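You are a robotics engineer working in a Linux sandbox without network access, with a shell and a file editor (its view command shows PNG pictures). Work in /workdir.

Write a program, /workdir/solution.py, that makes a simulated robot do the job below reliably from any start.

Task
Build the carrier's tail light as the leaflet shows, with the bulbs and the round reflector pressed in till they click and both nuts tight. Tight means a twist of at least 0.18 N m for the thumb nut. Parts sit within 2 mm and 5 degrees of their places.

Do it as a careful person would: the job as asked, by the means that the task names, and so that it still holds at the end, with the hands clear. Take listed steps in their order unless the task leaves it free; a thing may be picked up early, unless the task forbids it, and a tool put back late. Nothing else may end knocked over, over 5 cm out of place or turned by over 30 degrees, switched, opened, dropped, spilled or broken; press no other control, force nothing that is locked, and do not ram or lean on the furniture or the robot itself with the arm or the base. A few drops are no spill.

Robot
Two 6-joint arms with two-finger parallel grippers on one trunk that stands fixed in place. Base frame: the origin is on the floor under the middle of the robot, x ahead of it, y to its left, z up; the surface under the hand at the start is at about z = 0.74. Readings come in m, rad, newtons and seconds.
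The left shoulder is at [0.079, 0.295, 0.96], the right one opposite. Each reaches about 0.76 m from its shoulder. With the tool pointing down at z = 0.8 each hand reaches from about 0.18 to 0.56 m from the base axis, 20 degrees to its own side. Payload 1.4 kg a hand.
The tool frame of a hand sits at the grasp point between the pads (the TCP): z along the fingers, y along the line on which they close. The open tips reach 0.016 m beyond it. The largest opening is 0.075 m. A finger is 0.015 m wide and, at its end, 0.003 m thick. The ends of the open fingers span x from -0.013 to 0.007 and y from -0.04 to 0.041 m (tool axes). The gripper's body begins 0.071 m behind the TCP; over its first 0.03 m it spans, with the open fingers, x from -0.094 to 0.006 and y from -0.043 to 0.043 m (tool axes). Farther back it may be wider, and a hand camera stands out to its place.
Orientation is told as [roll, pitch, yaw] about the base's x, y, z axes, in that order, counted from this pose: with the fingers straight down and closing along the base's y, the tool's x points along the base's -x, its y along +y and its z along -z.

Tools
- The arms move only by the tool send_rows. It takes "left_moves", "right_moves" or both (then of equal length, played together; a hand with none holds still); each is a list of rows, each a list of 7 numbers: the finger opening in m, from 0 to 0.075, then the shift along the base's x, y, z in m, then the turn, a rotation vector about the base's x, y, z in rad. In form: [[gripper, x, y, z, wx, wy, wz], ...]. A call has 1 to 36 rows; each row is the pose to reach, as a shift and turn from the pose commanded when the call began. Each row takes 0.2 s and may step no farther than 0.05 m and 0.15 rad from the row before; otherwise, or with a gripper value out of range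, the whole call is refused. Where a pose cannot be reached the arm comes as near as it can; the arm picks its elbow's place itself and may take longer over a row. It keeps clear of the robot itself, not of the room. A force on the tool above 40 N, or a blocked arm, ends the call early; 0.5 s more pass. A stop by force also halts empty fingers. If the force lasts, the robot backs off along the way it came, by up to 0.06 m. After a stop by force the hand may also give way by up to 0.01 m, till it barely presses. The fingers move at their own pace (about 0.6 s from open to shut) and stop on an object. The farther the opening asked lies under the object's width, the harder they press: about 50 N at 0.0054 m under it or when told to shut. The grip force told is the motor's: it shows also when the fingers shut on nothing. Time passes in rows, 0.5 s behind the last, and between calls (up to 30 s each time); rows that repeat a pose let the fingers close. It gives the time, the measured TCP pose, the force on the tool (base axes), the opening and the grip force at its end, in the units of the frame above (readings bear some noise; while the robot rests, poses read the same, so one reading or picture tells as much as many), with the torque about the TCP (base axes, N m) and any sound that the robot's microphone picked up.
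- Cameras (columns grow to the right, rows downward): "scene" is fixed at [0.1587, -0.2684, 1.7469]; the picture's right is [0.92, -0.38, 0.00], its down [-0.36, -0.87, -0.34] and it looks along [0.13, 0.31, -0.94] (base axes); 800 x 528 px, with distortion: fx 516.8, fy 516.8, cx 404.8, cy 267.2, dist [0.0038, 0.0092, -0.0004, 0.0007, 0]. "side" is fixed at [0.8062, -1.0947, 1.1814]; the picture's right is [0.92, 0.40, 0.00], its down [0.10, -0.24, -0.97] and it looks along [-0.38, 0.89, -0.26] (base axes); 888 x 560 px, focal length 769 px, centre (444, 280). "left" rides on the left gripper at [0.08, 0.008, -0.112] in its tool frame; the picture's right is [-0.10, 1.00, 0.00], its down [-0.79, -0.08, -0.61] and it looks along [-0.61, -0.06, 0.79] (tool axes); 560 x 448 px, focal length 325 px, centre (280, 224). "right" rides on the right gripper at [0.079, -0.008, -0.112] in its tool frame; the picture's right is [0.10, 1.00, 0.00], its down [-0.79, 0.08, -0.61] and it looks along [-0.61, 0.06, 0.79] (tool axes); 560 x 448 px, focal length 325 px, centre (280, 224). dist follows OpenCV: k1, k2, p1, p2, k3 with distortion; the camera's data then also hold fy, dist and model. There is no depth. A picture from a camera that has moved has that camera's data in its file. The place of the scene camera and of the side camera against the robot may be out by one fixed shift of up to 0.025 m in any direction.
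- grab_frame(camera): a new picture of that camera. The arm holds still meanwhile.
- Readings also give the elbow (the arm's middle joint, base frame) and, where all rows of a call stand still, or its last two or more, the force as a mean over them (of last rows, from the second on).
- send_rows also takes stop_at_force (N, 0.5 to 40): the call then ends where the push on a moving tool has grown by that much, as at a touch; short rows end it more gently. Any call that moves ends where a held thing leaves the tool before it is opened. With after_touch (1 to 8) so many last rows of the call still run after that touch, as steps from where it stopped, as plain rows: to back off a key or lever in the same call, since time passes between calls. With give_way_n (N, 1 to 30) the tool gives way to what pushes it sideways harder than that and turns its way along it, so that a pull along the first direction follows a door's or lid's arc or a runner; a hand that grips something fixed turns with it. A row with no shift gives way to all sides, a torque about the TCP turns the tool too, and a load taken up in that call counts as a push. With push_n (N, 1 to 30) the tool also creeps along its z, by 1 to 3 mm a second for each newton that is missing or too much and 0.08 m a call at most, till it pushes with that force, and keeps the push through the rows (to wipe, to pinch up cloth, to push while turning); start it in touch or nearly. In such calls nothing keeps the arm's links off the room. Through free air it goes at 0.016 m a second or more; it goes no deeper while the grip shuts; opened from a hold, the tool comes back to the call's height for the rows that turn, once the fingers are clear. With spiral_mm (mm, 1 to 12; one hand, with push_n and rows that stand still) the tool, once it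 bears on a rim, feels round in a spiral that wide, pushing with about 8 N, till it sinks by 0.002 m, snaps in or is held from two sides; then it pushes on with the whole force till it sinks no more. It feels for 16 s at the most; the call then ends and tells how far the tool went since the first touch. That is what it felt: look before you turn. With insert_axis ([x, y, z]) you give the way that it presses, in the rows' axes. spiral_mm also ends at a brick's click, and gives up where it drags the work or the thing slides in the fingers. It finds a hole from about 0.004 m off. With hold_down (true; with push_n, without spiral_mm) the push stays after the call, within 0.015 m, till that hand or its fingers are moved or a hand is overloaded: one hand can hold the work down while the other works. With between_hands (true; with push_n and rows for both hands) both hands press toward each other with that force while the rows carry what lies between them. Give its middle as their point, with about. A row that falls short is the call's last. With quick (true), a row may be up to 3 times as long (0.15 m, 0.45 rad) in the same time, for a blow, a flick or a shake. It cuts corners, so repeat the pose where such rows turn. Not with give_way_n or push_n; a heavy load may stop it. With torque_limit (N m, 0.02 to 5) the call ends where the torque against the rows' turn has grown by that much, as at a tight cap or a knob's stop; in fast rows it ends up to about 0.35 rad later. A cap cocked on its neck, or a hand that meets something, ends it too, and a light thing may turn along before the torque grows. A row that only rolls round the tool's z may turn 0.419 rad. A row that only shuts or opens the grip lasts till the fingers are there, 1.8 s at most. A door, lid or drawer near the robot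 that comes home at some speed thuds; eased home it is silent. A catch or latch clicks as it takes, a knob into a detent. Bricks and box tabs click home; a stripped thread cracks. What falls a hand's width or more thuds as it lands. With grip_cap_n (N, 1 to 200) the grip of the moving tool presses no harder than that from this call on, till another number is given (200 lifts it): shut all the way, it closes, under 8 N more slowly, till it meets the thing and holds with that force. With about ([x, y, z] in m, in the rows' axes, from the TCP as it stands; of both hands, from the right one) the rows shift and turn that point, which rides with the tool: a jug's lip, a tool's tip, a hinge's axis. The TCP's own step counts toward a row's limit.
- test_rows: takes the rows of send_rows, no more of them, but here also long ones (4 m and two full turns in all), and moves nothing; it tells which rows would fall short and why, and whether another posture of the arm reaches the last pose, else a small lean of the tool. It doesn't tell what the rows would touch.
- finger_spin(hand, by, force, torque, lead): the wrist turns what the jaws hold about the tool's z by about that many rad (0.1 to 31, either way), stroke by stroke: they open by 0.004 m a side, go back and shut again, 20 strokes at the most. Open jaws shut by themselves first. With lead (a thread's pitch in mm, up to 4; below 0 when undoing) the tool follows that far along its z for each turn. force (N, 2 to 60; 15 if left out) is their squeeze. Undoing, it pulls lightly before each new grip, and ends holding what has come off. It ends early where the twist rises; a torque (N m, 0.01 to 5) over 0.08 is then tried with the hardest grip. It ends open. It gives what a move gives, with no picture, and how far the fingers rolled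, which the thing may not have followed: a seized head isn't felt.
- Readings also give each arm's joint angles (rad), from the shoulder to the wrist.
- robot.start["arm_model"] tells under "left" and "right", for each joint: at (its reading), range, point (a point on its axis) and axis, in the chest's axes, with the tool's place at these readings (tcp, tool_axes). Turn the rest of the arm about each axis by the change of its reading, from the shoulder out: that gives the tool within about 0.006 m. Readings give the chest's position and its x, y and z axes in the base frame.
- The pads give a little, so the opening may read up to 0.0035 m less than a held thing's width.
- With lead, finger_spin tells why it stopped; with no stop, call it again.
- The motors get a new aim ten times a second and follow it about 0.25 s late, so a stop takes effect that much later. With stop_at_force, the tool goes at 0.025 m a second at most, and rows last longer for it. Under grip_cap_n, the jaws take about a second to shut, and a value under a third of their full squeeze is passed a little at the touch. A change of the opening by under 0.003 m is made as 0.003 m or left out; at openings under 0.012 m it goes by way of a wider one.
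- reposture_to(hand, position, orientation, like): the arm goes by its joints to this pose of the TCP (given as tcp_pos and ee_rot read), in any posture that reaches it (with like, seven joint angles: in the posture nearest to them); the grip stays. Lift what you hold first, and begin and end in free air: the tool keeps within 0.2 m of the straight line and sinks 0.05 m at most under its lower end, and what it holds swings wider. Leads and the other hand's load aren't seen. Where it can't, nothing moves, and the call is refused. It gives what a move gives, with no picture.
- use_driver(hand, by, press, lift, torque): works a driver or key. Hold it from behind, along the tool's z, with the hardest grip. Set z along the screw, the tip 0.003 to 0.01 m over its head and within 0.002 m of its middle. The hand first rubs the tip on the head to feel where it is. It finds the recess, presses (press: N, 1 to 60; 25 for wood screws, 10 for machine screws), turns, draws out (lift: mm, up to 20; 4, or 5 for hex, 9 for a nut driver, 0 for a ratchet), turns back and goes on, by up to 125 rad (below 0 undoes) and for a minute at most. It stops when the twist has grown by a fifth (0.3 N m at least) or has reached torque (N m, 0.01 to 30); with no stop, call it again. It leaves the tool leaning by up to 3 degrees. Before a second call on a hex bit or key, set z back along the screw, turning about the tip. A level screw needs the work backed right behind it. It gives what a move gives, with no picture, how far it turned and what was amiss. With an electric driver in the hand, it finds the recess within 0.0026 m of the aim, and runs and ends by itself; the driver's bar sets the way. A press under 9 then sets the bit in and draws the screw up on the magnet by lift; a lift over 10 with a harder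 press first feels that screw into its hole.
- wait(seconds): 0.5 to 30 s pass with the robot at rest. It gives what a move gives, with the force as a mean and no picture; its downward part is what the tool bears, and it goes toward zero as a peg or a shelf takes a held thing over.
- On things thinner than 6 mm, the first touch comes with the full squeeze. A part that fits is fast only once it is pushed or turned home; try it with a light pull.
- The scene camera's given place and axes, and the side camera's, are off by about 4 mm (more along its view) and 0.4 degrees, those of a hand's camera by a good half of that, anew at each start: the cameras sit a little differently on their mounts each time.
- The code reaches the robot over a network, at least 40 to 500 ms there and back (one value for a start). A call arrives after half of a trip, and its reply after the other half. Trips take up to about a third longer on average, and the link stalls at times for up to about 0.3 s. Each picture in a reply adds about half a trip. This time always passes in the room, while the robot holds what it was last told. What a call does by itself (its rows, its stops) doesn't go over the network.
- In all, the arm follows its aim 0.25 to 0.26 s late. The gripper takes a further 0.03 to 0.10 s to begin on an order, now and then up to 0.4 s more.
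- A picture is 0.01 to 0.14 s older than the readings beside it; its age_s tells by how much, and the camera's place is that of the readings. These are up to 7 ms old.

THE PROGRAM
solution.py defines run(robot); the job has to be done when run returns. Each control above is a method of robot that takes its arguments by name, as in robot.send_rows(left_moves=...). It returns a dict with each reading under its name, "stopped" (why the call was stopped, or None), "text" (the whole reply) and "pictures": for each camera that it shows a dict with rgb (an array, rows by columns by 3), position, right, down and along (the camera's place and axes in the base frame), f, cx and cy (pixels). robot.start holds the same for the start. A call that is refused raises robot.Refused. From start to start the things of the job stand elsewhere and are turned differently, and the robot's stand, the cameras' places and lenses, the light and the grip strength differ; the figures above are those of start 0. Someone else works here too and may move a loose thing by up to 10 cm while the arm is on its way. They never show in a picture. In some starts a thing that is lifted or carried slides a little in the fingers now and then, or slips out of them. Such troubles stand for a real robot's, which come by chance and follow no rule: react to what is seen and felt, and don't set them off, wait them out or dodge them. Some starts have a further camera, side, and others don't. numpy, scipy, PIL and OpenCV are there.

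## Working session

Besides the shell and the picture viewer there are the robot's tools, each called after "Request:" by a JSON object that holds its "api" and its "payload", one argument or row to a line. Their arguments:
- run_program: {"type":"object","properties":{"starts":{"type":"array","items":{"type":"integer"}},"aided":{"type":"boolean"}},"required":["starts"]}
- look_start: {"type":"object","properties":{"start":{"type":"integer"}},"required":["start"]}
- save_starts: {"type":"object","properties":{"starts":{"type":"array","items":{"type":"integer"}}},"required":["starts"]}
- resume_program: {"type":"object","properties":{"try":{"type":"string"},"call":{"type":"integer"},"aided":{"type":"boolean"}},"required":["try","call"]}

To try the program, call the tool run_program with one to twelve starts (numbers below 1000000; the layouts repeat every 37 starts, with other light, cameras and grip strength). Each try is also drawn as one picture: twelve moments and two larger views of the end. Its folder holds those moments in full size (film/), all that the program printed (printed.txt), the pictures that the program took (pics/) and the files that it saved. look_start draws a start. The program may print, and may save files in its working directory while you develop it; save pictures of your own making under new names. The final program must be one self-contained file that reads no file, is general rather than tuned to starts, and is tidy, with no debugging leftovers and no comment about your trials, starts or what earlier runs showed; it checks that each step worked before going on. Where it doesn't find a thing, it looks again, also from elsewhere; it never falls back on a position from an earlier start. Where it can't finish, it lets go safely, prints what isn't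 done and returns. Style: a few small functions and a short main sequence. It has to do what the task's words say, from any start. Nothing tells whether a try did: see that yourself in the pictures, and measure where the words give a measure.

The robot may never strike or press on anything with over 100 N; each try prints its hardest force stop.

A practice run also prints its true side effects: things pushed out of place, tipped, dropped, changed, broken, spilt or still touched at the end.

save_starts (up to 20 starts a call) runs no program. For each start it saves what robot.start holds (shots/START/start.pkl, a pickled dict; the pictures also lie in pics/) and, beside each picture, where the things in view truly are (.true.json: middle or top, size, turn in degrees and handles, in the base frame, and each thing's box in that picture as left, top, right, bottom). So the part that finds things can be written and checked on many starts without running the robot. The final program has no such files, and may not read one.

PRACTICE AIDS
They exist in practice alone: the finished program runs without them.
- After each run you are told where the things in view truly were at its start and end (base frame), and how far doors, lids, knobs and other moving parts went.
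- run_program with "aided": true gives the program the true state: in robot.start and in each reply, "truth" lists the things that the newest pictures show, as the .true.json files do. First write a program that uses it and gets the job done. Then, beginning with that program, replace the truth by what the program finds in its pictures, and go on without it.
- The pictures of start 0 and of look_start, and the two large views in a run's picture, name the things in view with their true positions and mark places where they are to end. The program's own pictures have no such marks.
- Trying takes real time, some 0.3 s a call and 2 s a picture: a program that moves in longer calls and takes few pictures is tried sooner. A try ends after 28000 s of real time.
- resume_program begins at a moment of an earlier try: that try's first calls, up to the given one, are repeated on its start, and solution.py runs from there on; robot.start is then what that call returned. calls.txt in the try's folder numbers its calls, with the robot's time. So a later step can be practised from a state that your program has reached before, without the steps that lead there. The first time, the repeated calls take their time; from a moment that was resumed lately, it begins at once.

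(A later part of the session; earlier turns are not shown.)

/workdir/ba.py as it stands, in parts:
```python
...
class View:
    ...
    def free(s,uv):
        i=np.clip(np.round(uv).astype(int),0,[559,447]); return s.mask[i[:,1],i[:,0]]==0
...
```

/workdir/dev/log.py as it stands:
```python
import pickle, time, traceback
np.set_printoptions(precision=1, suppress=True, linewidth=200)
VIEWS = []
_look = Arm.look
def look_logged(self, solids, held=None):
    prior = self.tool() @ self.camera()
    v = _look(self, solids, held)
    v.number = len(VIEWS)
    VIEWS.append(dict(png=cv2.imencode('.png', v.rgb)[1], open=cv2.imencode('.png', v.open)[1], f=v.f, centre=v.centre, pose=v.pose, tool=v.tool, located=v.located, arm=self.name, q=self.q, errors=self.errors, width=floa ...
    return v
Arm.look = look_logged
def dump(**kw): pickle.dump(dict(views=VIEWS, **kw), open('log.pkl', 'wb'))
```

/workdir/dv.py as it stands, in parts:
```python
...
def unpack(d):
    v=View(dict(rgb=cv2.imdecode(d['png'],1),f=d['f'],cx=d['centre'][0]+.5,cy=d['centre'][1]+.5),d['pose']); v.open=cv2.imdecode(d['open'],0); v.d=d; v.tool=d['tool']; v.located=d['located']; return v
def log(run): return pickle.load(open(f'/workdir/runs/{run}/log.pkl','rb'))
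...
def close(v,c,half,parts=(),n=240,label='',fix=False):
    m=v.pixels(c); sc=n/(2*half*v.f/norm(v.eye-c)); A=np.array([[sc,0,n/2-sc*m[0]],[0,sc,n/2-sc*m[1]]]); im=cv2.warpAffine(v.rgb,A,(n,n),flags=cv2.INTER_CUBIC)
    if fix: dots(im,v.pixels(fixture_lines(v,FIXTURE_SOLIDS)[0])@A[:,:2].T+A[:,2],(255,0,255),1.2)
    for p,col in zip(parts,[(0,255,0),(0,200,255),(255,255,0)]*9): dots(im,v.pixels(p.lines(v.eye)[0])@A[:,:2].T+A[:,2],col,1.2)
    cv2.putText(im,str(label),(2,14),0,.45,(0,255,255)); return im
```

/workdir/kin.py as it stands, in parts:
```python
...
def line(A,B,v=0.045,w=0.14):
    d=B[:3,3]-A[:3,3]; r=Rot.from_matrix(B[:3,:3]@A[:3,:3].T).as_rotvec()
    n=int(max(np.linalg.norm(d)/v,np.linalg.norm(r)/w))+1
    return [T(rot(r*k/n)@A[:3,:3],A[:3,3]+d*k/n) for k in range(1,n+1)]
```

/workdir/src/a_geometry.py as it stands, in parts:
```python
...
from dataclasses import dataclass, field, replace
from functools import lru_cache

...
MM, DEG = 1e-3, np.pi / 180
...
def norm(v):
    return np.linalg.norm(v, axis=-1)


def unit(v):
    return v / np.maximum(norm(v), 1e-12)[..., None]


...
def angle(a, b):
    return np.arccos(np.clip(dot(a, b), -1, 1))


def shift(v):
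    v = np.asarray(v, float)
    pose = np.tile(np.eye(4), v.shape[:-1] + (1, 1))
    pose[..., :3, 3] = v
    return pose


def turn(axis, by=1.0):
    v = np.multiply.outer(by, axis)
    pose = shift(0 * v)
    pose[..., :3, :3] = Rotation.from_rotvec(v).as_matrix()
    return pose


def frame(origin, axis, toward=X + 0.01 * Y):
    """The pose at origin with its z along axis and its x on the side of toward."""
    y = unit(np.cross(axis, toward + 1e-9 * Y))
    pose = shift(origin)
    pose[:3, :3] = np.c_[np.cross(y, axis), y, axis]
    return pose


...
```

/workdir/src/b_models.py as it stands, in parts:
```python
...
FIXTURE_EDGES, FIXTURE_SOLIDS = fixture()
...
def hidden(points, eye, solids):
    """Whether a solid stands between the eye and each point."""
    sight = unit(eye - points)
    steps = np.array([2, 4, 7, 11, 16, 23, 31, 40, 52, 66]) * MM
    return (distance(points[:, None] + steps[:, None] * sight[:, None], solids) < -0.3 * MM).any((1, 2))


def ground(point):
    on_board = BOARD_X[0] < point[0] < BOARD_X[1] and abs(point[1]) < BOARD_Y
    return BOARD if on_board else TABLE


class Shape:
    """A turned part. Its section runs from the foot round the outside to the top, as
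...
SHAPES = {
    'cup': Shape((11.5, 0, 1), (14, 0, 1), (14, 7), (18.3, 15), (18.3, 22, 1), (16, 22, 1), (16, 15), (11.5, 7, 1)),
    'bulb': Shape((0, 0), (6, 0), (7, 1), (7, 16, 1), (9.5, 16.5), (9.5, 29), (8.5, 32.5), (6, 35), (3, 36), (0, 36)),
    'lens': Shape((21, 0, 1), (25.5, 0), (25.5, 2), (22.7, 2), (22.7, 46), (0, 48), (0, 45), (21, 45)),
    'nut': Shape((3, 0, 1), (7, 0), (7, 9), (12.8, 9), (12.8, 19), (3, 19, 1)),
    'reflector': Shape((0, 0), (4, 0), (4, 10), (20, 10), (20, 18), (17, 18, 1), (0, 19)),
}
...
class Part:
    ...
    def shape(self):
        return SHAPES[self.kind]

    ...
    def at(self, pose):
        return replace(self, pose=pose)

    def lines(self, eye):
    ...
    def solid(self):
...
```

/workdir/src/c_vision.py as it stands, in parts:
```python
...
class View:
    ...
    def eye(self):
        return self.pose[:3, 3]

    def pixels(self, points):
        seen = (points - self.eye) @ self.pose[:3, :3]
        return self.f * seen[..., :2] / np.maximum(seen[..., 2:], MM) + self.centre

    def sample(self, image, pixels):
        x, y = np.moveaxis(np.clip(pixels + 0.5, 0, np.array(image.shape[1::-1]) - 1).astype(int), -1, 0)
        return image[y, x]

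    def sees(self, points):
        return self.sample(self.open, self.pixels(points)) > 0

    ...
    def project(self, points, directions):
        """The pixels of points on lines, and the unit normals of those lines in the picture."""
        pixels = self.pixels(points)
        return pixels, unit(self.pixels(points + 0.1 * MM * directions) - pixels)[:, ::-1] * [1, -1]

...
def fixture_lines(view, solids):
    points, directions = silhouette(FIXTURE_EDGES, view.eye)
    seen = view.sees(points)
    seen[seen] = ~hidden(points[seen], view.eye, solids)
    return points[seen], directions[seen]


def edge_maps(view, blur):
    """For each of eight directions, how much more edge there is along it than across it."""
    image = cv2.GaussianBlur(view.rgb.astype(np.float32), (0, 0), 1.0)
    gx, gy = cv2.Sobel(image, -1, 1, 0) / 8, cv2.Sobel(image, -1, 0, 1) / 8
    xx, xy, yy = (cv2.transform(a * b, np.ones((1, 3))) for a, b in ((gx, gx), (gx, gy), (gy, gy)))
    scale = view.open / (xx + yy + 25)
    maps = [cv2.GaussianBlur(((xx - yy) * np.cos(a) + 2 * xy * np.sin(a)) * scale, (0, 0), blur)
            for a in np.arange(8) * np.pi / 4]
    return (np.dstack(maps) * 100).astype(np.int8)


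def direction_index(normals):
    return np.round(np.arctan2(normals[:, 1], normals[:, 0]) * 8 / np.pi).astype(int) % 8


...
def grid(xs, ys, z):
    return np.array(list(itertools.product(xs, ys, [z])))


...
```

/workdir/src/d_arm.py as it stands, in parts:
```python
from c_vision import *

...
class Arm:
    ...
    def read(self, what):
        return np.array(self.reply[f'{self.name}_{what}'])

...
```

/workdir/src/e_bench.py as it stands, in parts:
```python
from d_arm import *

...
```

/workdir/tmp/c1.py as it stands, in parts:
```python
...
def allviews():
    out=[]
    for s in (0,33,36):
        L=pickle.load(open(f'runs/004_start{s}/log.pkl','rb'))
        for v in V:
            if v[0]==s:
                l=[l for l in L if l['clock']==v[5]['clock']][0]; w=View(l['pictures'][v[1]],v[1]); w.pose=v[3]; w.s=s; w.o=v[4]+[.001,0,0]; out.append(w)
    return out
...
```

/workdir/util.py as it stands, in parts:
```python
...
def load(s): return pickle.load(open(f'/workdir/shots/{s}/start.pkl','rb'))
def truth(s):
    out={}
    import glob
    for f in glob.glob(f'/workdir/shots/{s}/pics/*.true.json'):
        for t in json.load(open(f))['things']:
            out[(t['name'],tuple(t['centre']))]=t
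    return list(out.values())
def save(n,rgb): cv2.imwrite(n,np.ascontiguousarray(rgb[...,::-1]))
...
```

View /workdir/tmp/a.png

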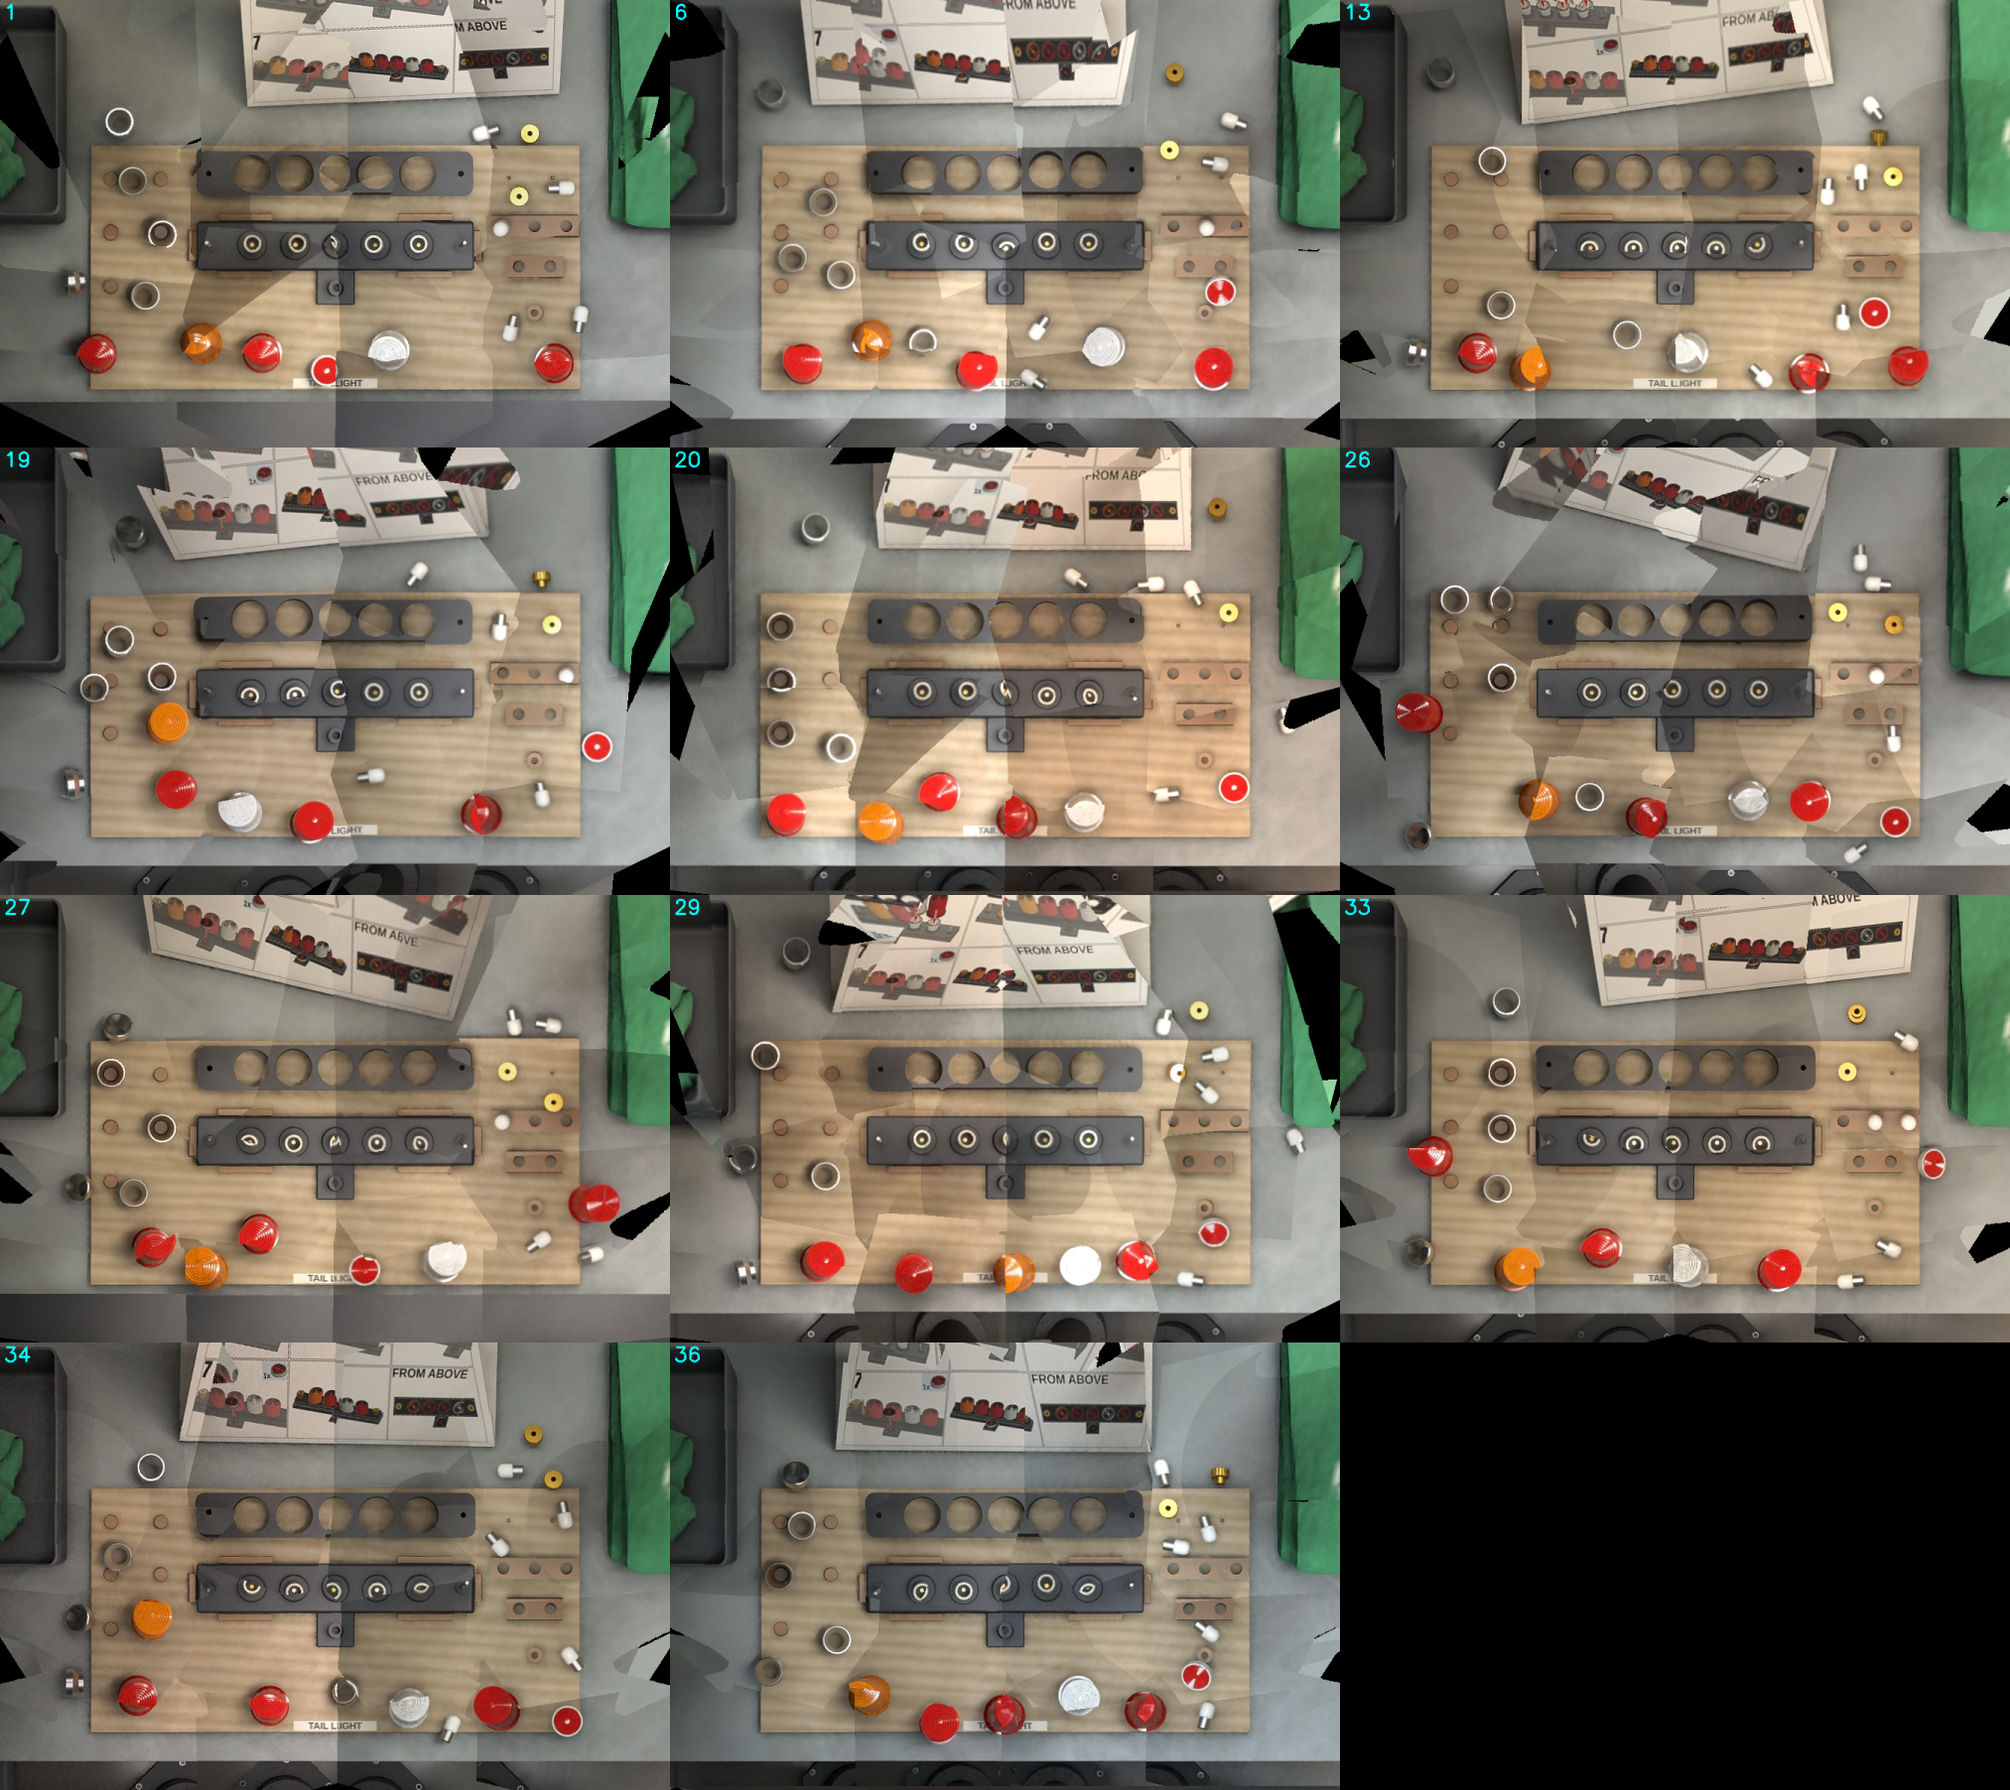

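```bash
cd /workdir && cat > tmp/conv.py <<'E'
# convert 004 logs to new-format logs (board frame)
import sys,pickle; sys.path[:0]=['tmp']
from c1 import allviews
import cv2,numpy as np
W=allviews()
for s in (0,33,36):
    out=[]
    for w in W:
        if w.s==s:
            h,wd=w.rgb.shape[:2]
            uv=np.stack(np.meshgrid(np.arange(wd),np.arange(h)),-1).reshape(-1,2).astype(float)
            op=w.free(uv).reshape(h,wd).astype(np.uint8)
            c=w.uv((w.pose[:3,3]+w.pose[:3,2])[None])[0]; f=(w.uv((w.pose[:3,3]+w.pose[:3,2]+.1*w.pose[:3,0])[None])[0]-c)[0]*10
            out.append(dict(png=cv2.imencode('.png',w.rgb)[1],open=cv2.imencode('.png',op)[1],f=f,centre=c,pose=w.pose,tool=None,located=True))
    pickle.dump(dict(views=out),open(f'runs/004_start{s}/log2.pkl','wb')); print(s,len(out),c,f,w.o if w.s==s else '')
E
./py tmp/conv.py; cat > tmp/q2.py <<'E'
from dv import *
def views(s):
    V=[]
    if os.path.exists(f'runs/004_start{s}/log2.pkl'): V+=[unpack(d) for d in pickle.load(open(f'runs/004_start{s}/log2.pkl','rb'))['views']]
    for r in (f'007_start{s}',f'006_start{s}'):
        if os.path.exists(f'runs/{r}'): V+=[unpack(d) for d in log(r)['views'] if d['located']]
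    return V
def mos(col,row,u,v): return np.array([.33-(v-451*row)/750,.45-(u-675*col)/750,.755])
if __name__=='__main__' or 1:
  ims=[]
  for s,P in [(36,mos(1,3,1229,1487)),(33,mos(2,2,1870,1021)),(19,mos(0,1,545,583)),(36,mos(1,3,1177,1520)),(36,mos(1,3,1205,1690)),(33,mos(2,2,1948,1173)),(0,np.array([-.126,-.228,.757]))]:
    V=[v for v in views(s) if v.sees(P+.02*np.r_[np.eye(3),-np.eye(3)]).all()]
    V=sorted(sorted(V,key=lambda v:norm(v.eye-P))[:14],key=lambda v:angle(unit(v.eye-P),Z))
    for k in np.linspace(0,len(V)-1,7).astype(int):
        v=V[k]; ims.append(close(v,P,.03,n=220,label='%d %d %d'%(s,angle(unit(v.eye-P),Z)/DEG,norm(v.eye-P)*1e3)))
  save('tmp/a.png',sheet(ims,7))
E
./py tmp/q2.py
```

```text
0 51 [279.5 223.5] 324.8999999999995 
33 50 [279.5 223.5] 324.8999999999995 
36 51 [279.5 223.5] 324.9000000000001 [0.423 0.02  0.   ]
```

View /workdir/tmp/a.png

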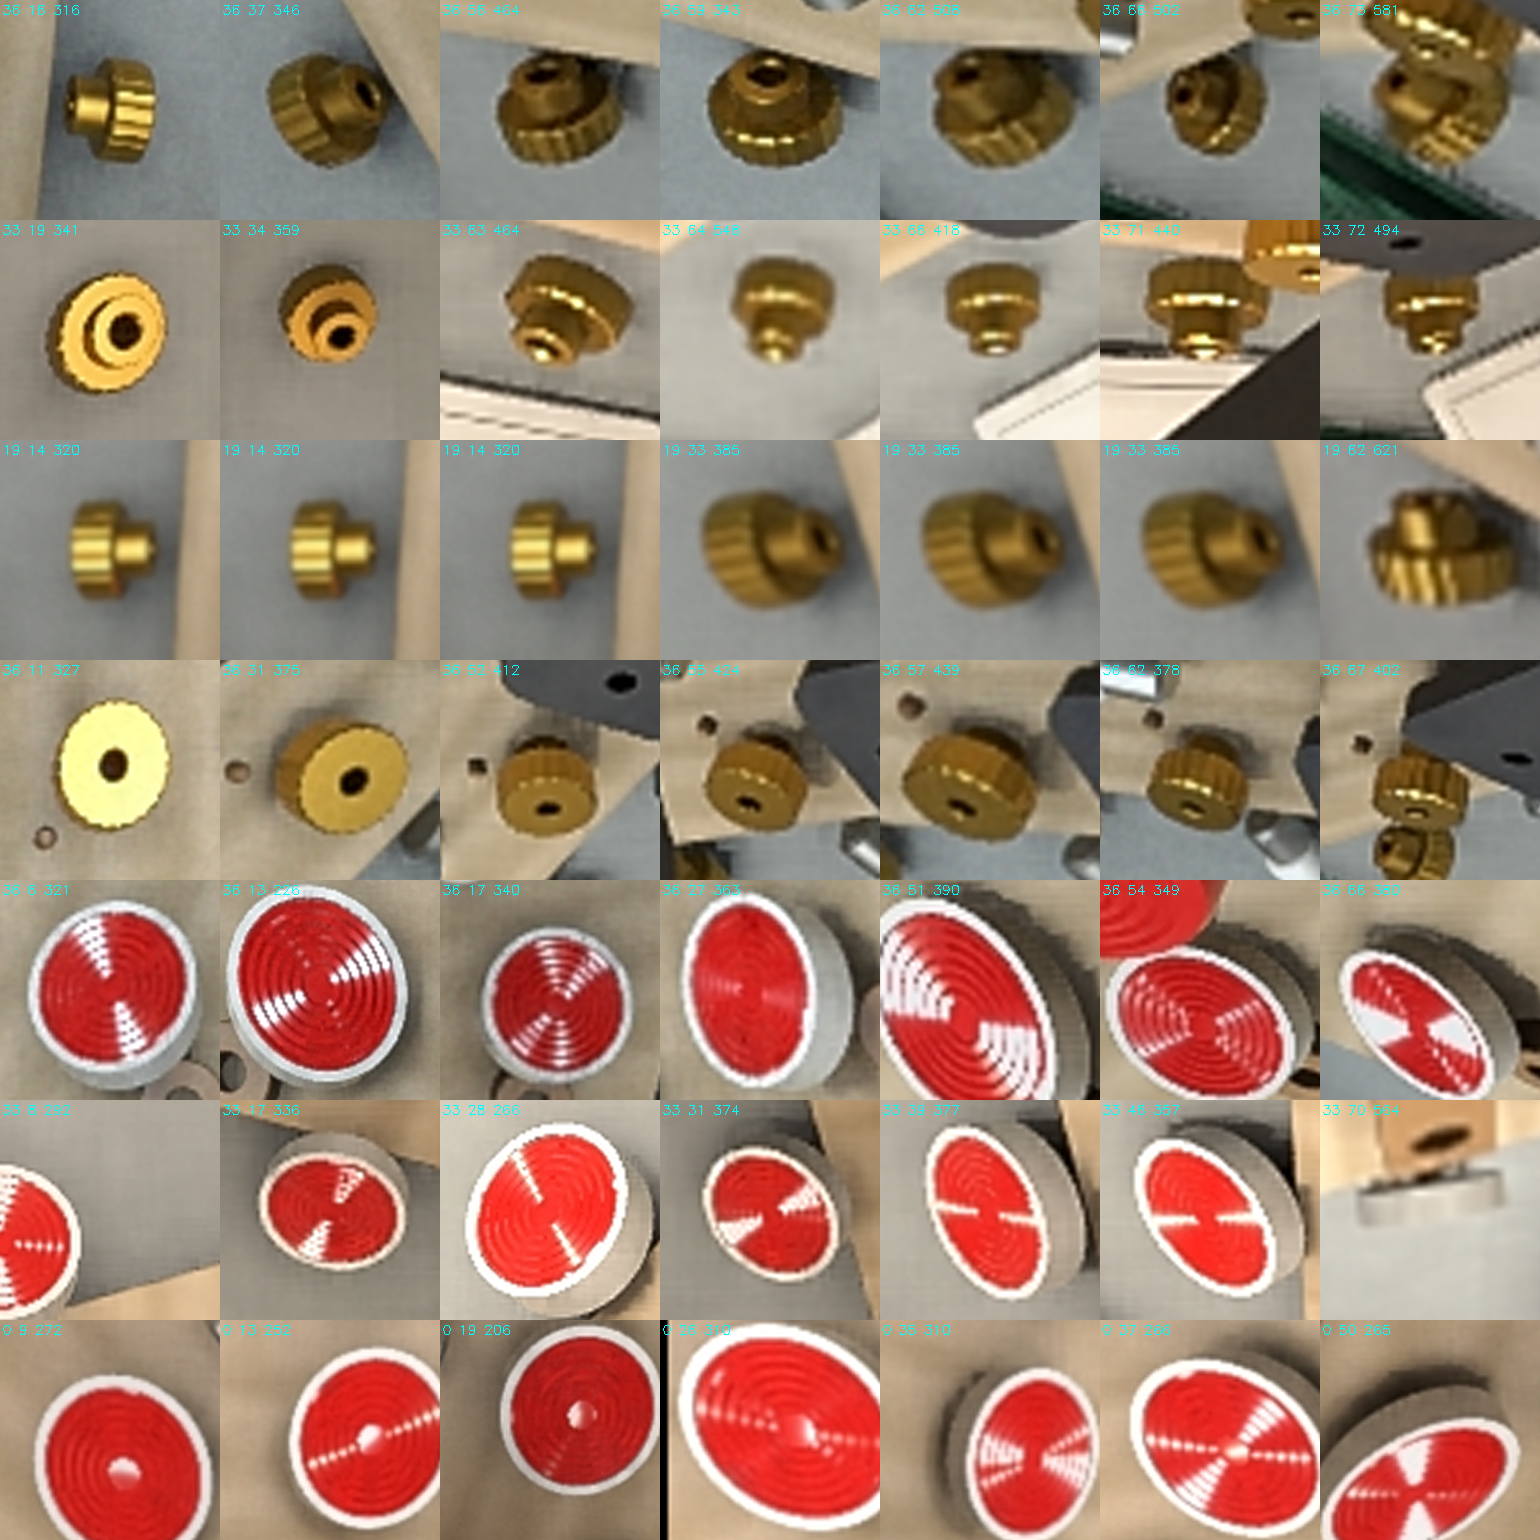

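```bash
cd /workdir && git init -q 2>/dev/null; printf 'runs\nshots\ntmp\npics\nstart0\n__pycache__\n' > .gitignore; git add -A >/dev/null 2>&1; git -c user.name=a -c user.email=a@b commit -qm foundation; 
git mv src/e_bench.py src/f_bench.py; git mv src/d_arm.py src/e_arm.py
sed -i 's/^from c_vision import \*/from d_finding import */' src/e_arm.py; sed -i 's/^from d_arm import \*/from e_arm import */' src/f_bench.py
./py - <<'E'
import re
s=open('src/b_models.py').read()
s=s.replace("'nut': Shape((3, 0, 1), (7, 0), (7, 9), (12.8, 9), (12.8, 19), (3, 19, 1)),","'nut': Shape((3, 0, 1), (6, 0), (6, 10), (12, 10), (12, 20), (3, 20, 1)),")
s=s.replace("'reflector': Shape((0, 0), (4, 0), (4, 10), (20, 10), (20, 18), (17, 18, 1), (0, 19)),","'reflector': Shape((0, 0), (4, 0), (4, 8), (19, 8), (19, 18, 1), (16.5, 18, 1), (0, 19)),")
open('src/b_models.py','w').write(s)
E
cat > src/d_finding.py <<'E'
from c_vision import *


# ------------------------------------------------------------------ finding the loose parts

# The tilts (degrees) at which each kind of part can rest, on the flat or across the board's edge.
RESTS = {'cup': (0, 24, 70, 180), 'bulb': (0, 90), 'lens': (0, 15, 90, 180), 'nut': (0, 90, 180),
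         'reflector': (0, 25, 180)}


def resting(kind, place, tilt, heading):
    """The part on the ground with its middle over the place."""
    shape, axis = SHAPES[kind], np.sin(tilt) * turn(Z, heading)[:3, 0] + np.cos(tilt) * Z
    origin = place - axis * shape.height / 2
    origin[2] = ground(place) + (shape.section @ [np.sin(tilt), -np.cos(tilt)]).max()
    return Part(kind, frame(origin, axis))


def attitudes(kind):
    for tilt in np.array(RESTS[kind]) * DEG:
        count = 1 + int(20 * np.sin(tilt) + 0.5)
        yield from ((tilt, 2 * np.pi * k / count) for k in range(count))


def worth(view, points, solids):
    """How good the view is for each of these points; zero where it doesn't show them."""
    sight = view.eye - points
    shown = view.sees(points)
    shown[shown] = ~hidden(points[shown], view.eye, solids)
    return shown * unit(sight)[:, 2] / (norm(sight) + 0.1) ** 2


def busy_places(views, places, solids):
    """The places round which the views show edges of all directions that are not the board's own."""
    total, weights = np.zeros(len(places)), np.full(len(places), 1.0)
    for view in views:
        plain = view.open.copy()
        points, directions = fixture_lines(view, solids)
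        for a, b in view.pixels(points[:, None] + np.outer([-3 * MM, 3 * MM], [1])[None] * directions[:, None]):
            cv2.line(plain, a.round().astype(int), b.round().astype(int), 0, 6)
        xx, xy, yy = (cv2.GaussianBlur(part * plain, (0, 0), 9) for part in edge_tensor(view))
        weight = view.sees(places) * unit(view.eye - places)[:, 2] ** 2 / (norm(view.eye - places) + 0.1) ** 2
        total += weight * view.sample(xx + yy - np.hypot(xx - yy, 2 * xy), view.pixels(places))
        weights += weight
    return total / weights


def colour_of(part, view):
    outline = view.pixels(part.lines(view.eye)[0])
    inner = outline.mean(0) + np.multiply.outer([0.3, 0.5, 0.7], outline - outline.mean(0))
    return np.median(view.sample(view.smooth, inner).reshape(-1, 3), 0)


def guesses(kind, place, views, span):
    """The part at rest near the place, wherever and however it fits the views' edges best."""
    steps = np.arange(-span, span + MM, 2 * MM)
    offsets, options = grid(steps, steps, 0), []
    for tilt, heading in attitudes(kind):
        part, total, count = resting(kind, place, tilt, heading), 0, 10
        for view in views:
            points, directions = part.lines(view.eye)
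            pixels, normals = view.project(points[::2], directions[::2])
            moved = pixels[:, None] + (view.pixels(part.middle + offsets) - view.pixels(part.middle))
            x, y = np.moveaxis(np.clip(moved + 0.5, 0, np.array(view.open.shape[::-1]) - 1).astype(int), -1, 0)
            total += view.edges[y, x, direction_index(normals)[:, None]].sum(0)
            count += view.open[y, x].sum(0, dtype=int) * 0.7 + 0.3 * len(pixels)
        score = total / count
        options.append((score.max(), part.at(shift(offsets[score.argmax()]) @ part.pose)))
    return sorted(options, key=lambda option: -option[0])
E
./py - <<'E'
s=open('src/c_vision.py').read()
old=s[s.index('def edge_maps'):s.index('def direction_index')]
new='''def edge_tensor(view):
    """The products of the picture's slopes, with all clear edges made equally strong."""
    image = cv2.GaussianBlur(view.rgb.astype(np.float32), (0, 0), 1.0)
    gx, gy = cv2.Sobel(image, -1, 1, 0) / 8, cv2.Sobel(image, -1, 0, 1) / 8
    xx, xy, yy = (cv2.transform(a * b, np.ones((1, 3))) for a, b in ((gx, gx), (gx, gy), (gy, gy)))
    return np.array([xx, xy, yy]) * (view.open / (xx + yy + 25))


def edge_maps(view, blur):
    """For each of eight directions, how much more edge there is along it than across it."""
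    xx, xy, yy = edge_tensor(view)
    maps = [cv2.GaussianBlur((xx - yy) * np.cos(a) + 2 * xy * np.sin(a), (0, 0), blur) for a in np.arange(8) * np.pi / 4]
    return (np.dstack(maps) * 100).astype(np.int8)


'''
s=s.replace(old,new)
s=s.replace('''    def pixels(self, points):''','''    @cached_property
    def edges(self):
        return edge_maps(self, 1.0)

    def pixels(self, points):''',1)
open('src/c_vision.py','w').write(s)
s=open('src/a_geometry.py').read().replace('import lru_cache','import cached_property, lru_cache'); open('src/a_geometry.py','w').write(s)
E
cat >> dv.py <<'E'
RUNS={0:'006_start0',**{s:f'007_start{s}' for s in (1,6,13,19,20,26,27,29,33,34,36)}}
def survey_views(s):
    D=log(RUNS[s])['views']; bad={19:(5,6,7),6:(15,)}.get(s,())
    return [unpack(d) for k,d in enumerate(D) if d['located'] and k not in (0,9)+bad]
def true_parts(s):
    T=truth(s%37); o=np.array([t['centre'] for t in T if t['name']=='lens bezel'][0])*[1,1,0]-[.097,0,0]
    return [dict(t,kind=t['name'].split()[-1],at=np.array(t['centre'])-o) for t in T]
def mosaic(V,z=.757,res=.001):
    xs=np.arange(.33,-.27,-res); ys=np.arange(.45,-.45,-res)
    P=np.stack(np.meshgrid(xs,ys,[z],indexing='ij'),-1)[:,:,0]
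    best=np.full(P.shape[:2],-9.); M=np.zeros(P.shape,np.uint8)
    for v in V:
        uv=v.pixels(P).astype(np.float32); ok=v.sample(v.open,uv)>0
        sc=np.where(ok,unit(v.eye-P)[...,2],-9); im=cv2.remap(v.rgb,uv,None,cv2.INTER_LINEAR)
        M[sc>best]=im[sc>best]; best=np.maximum(best,sc)
    return M
E
cat > tmp/q3.py <<'E'
from dv import *
ims=[]
for s in (0,6,13,19,29,36):
    V=survey_views(s); xs=np.arange(.33,-.27,-.004); ys=np.arange(.45,-.45,-.004)
    t=time.time(); bz=Part('bezel', shift([0.097, 0, 0.759]))
    B=busy_places(V,grid(xs,ys,.762),np.array([*FIXTURE_SOLIDS,bz.solid()])).reshape(len(xs),-1); 
    im=cv2.applyColorMap(np.clip(cv2.resize(B,None,fx=3,fy=3)*600,0,255).astype(np.uint8),cv2.COLORMAP_INFERNO)[...,::-1].copy()
    out=[]
    for p in true_parts(s):
        i,j=round((.33-p['at'][0])/.004),round((.45-p['at'][1])/.004); cv2.circle(im,(j*3+1,i*3+1),3,(0,255,0),-1); out.append(p['kind'][0]+'%d'%(100*B[i,j]))
    print(s,round(time.time()-t,1),sorted(out)); ims.append(im)
save('tmp/a.png',sheet(ims,2))
E
./py tmp/q3.py
```

```text
0 0.4 ['b16', 'b17', 'b26', 'b27', 'b30', 'b33', 'c23', 'c24', 'c34', 'c42', 'c61', 'l26', 'l31', 'l40', 'l43', 'l47']
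6 0.3 ['b14', 'b15', 'b20', 'b20', 'b28', 'b31', 'c30', 'c31', 'c33', 'c36', 'c41', 'l25', 'l37', 'l40', 'l48', 'l49']
13 0.3 ['b15', 'b28', 'b32', 'b37', 'b37', 'b38', 'c23', 'c30', 'c33', 'c42', 'c57', 'l16', 'l24', 'l32', 'l40', 'l41']
19 0.3 ['b21', 'b23', 'b29', 'b35', 'b38', 'b40', 'c19', 'c23', 'c33', 'c33', 'c56', 'l23', 'l25', 'l32', 'l39', 'l43']
29 0.3 ['b24', 'b26', 'b27', 'b27', 'b31', 'b36', 'c24', 'c25', 'c28', 'c33', 'c56', 'l10', 'l23', 'l25', 'l29', 'l30']
36 0.3 ['b19', 'b31', 'b33', 'b34', 'b36', 'b38', 'c22', 'c33', 'c35', 'c37', 'c40', 'l30', 'l30', 'l39', 'l42', 'l45']bash: git: command not found
bash: git: command not found
bash: git: command not found
sed: can't read src/e_arm.py: No such file or directory
sed: can't read src/f_bench.py: No such file or directory
```

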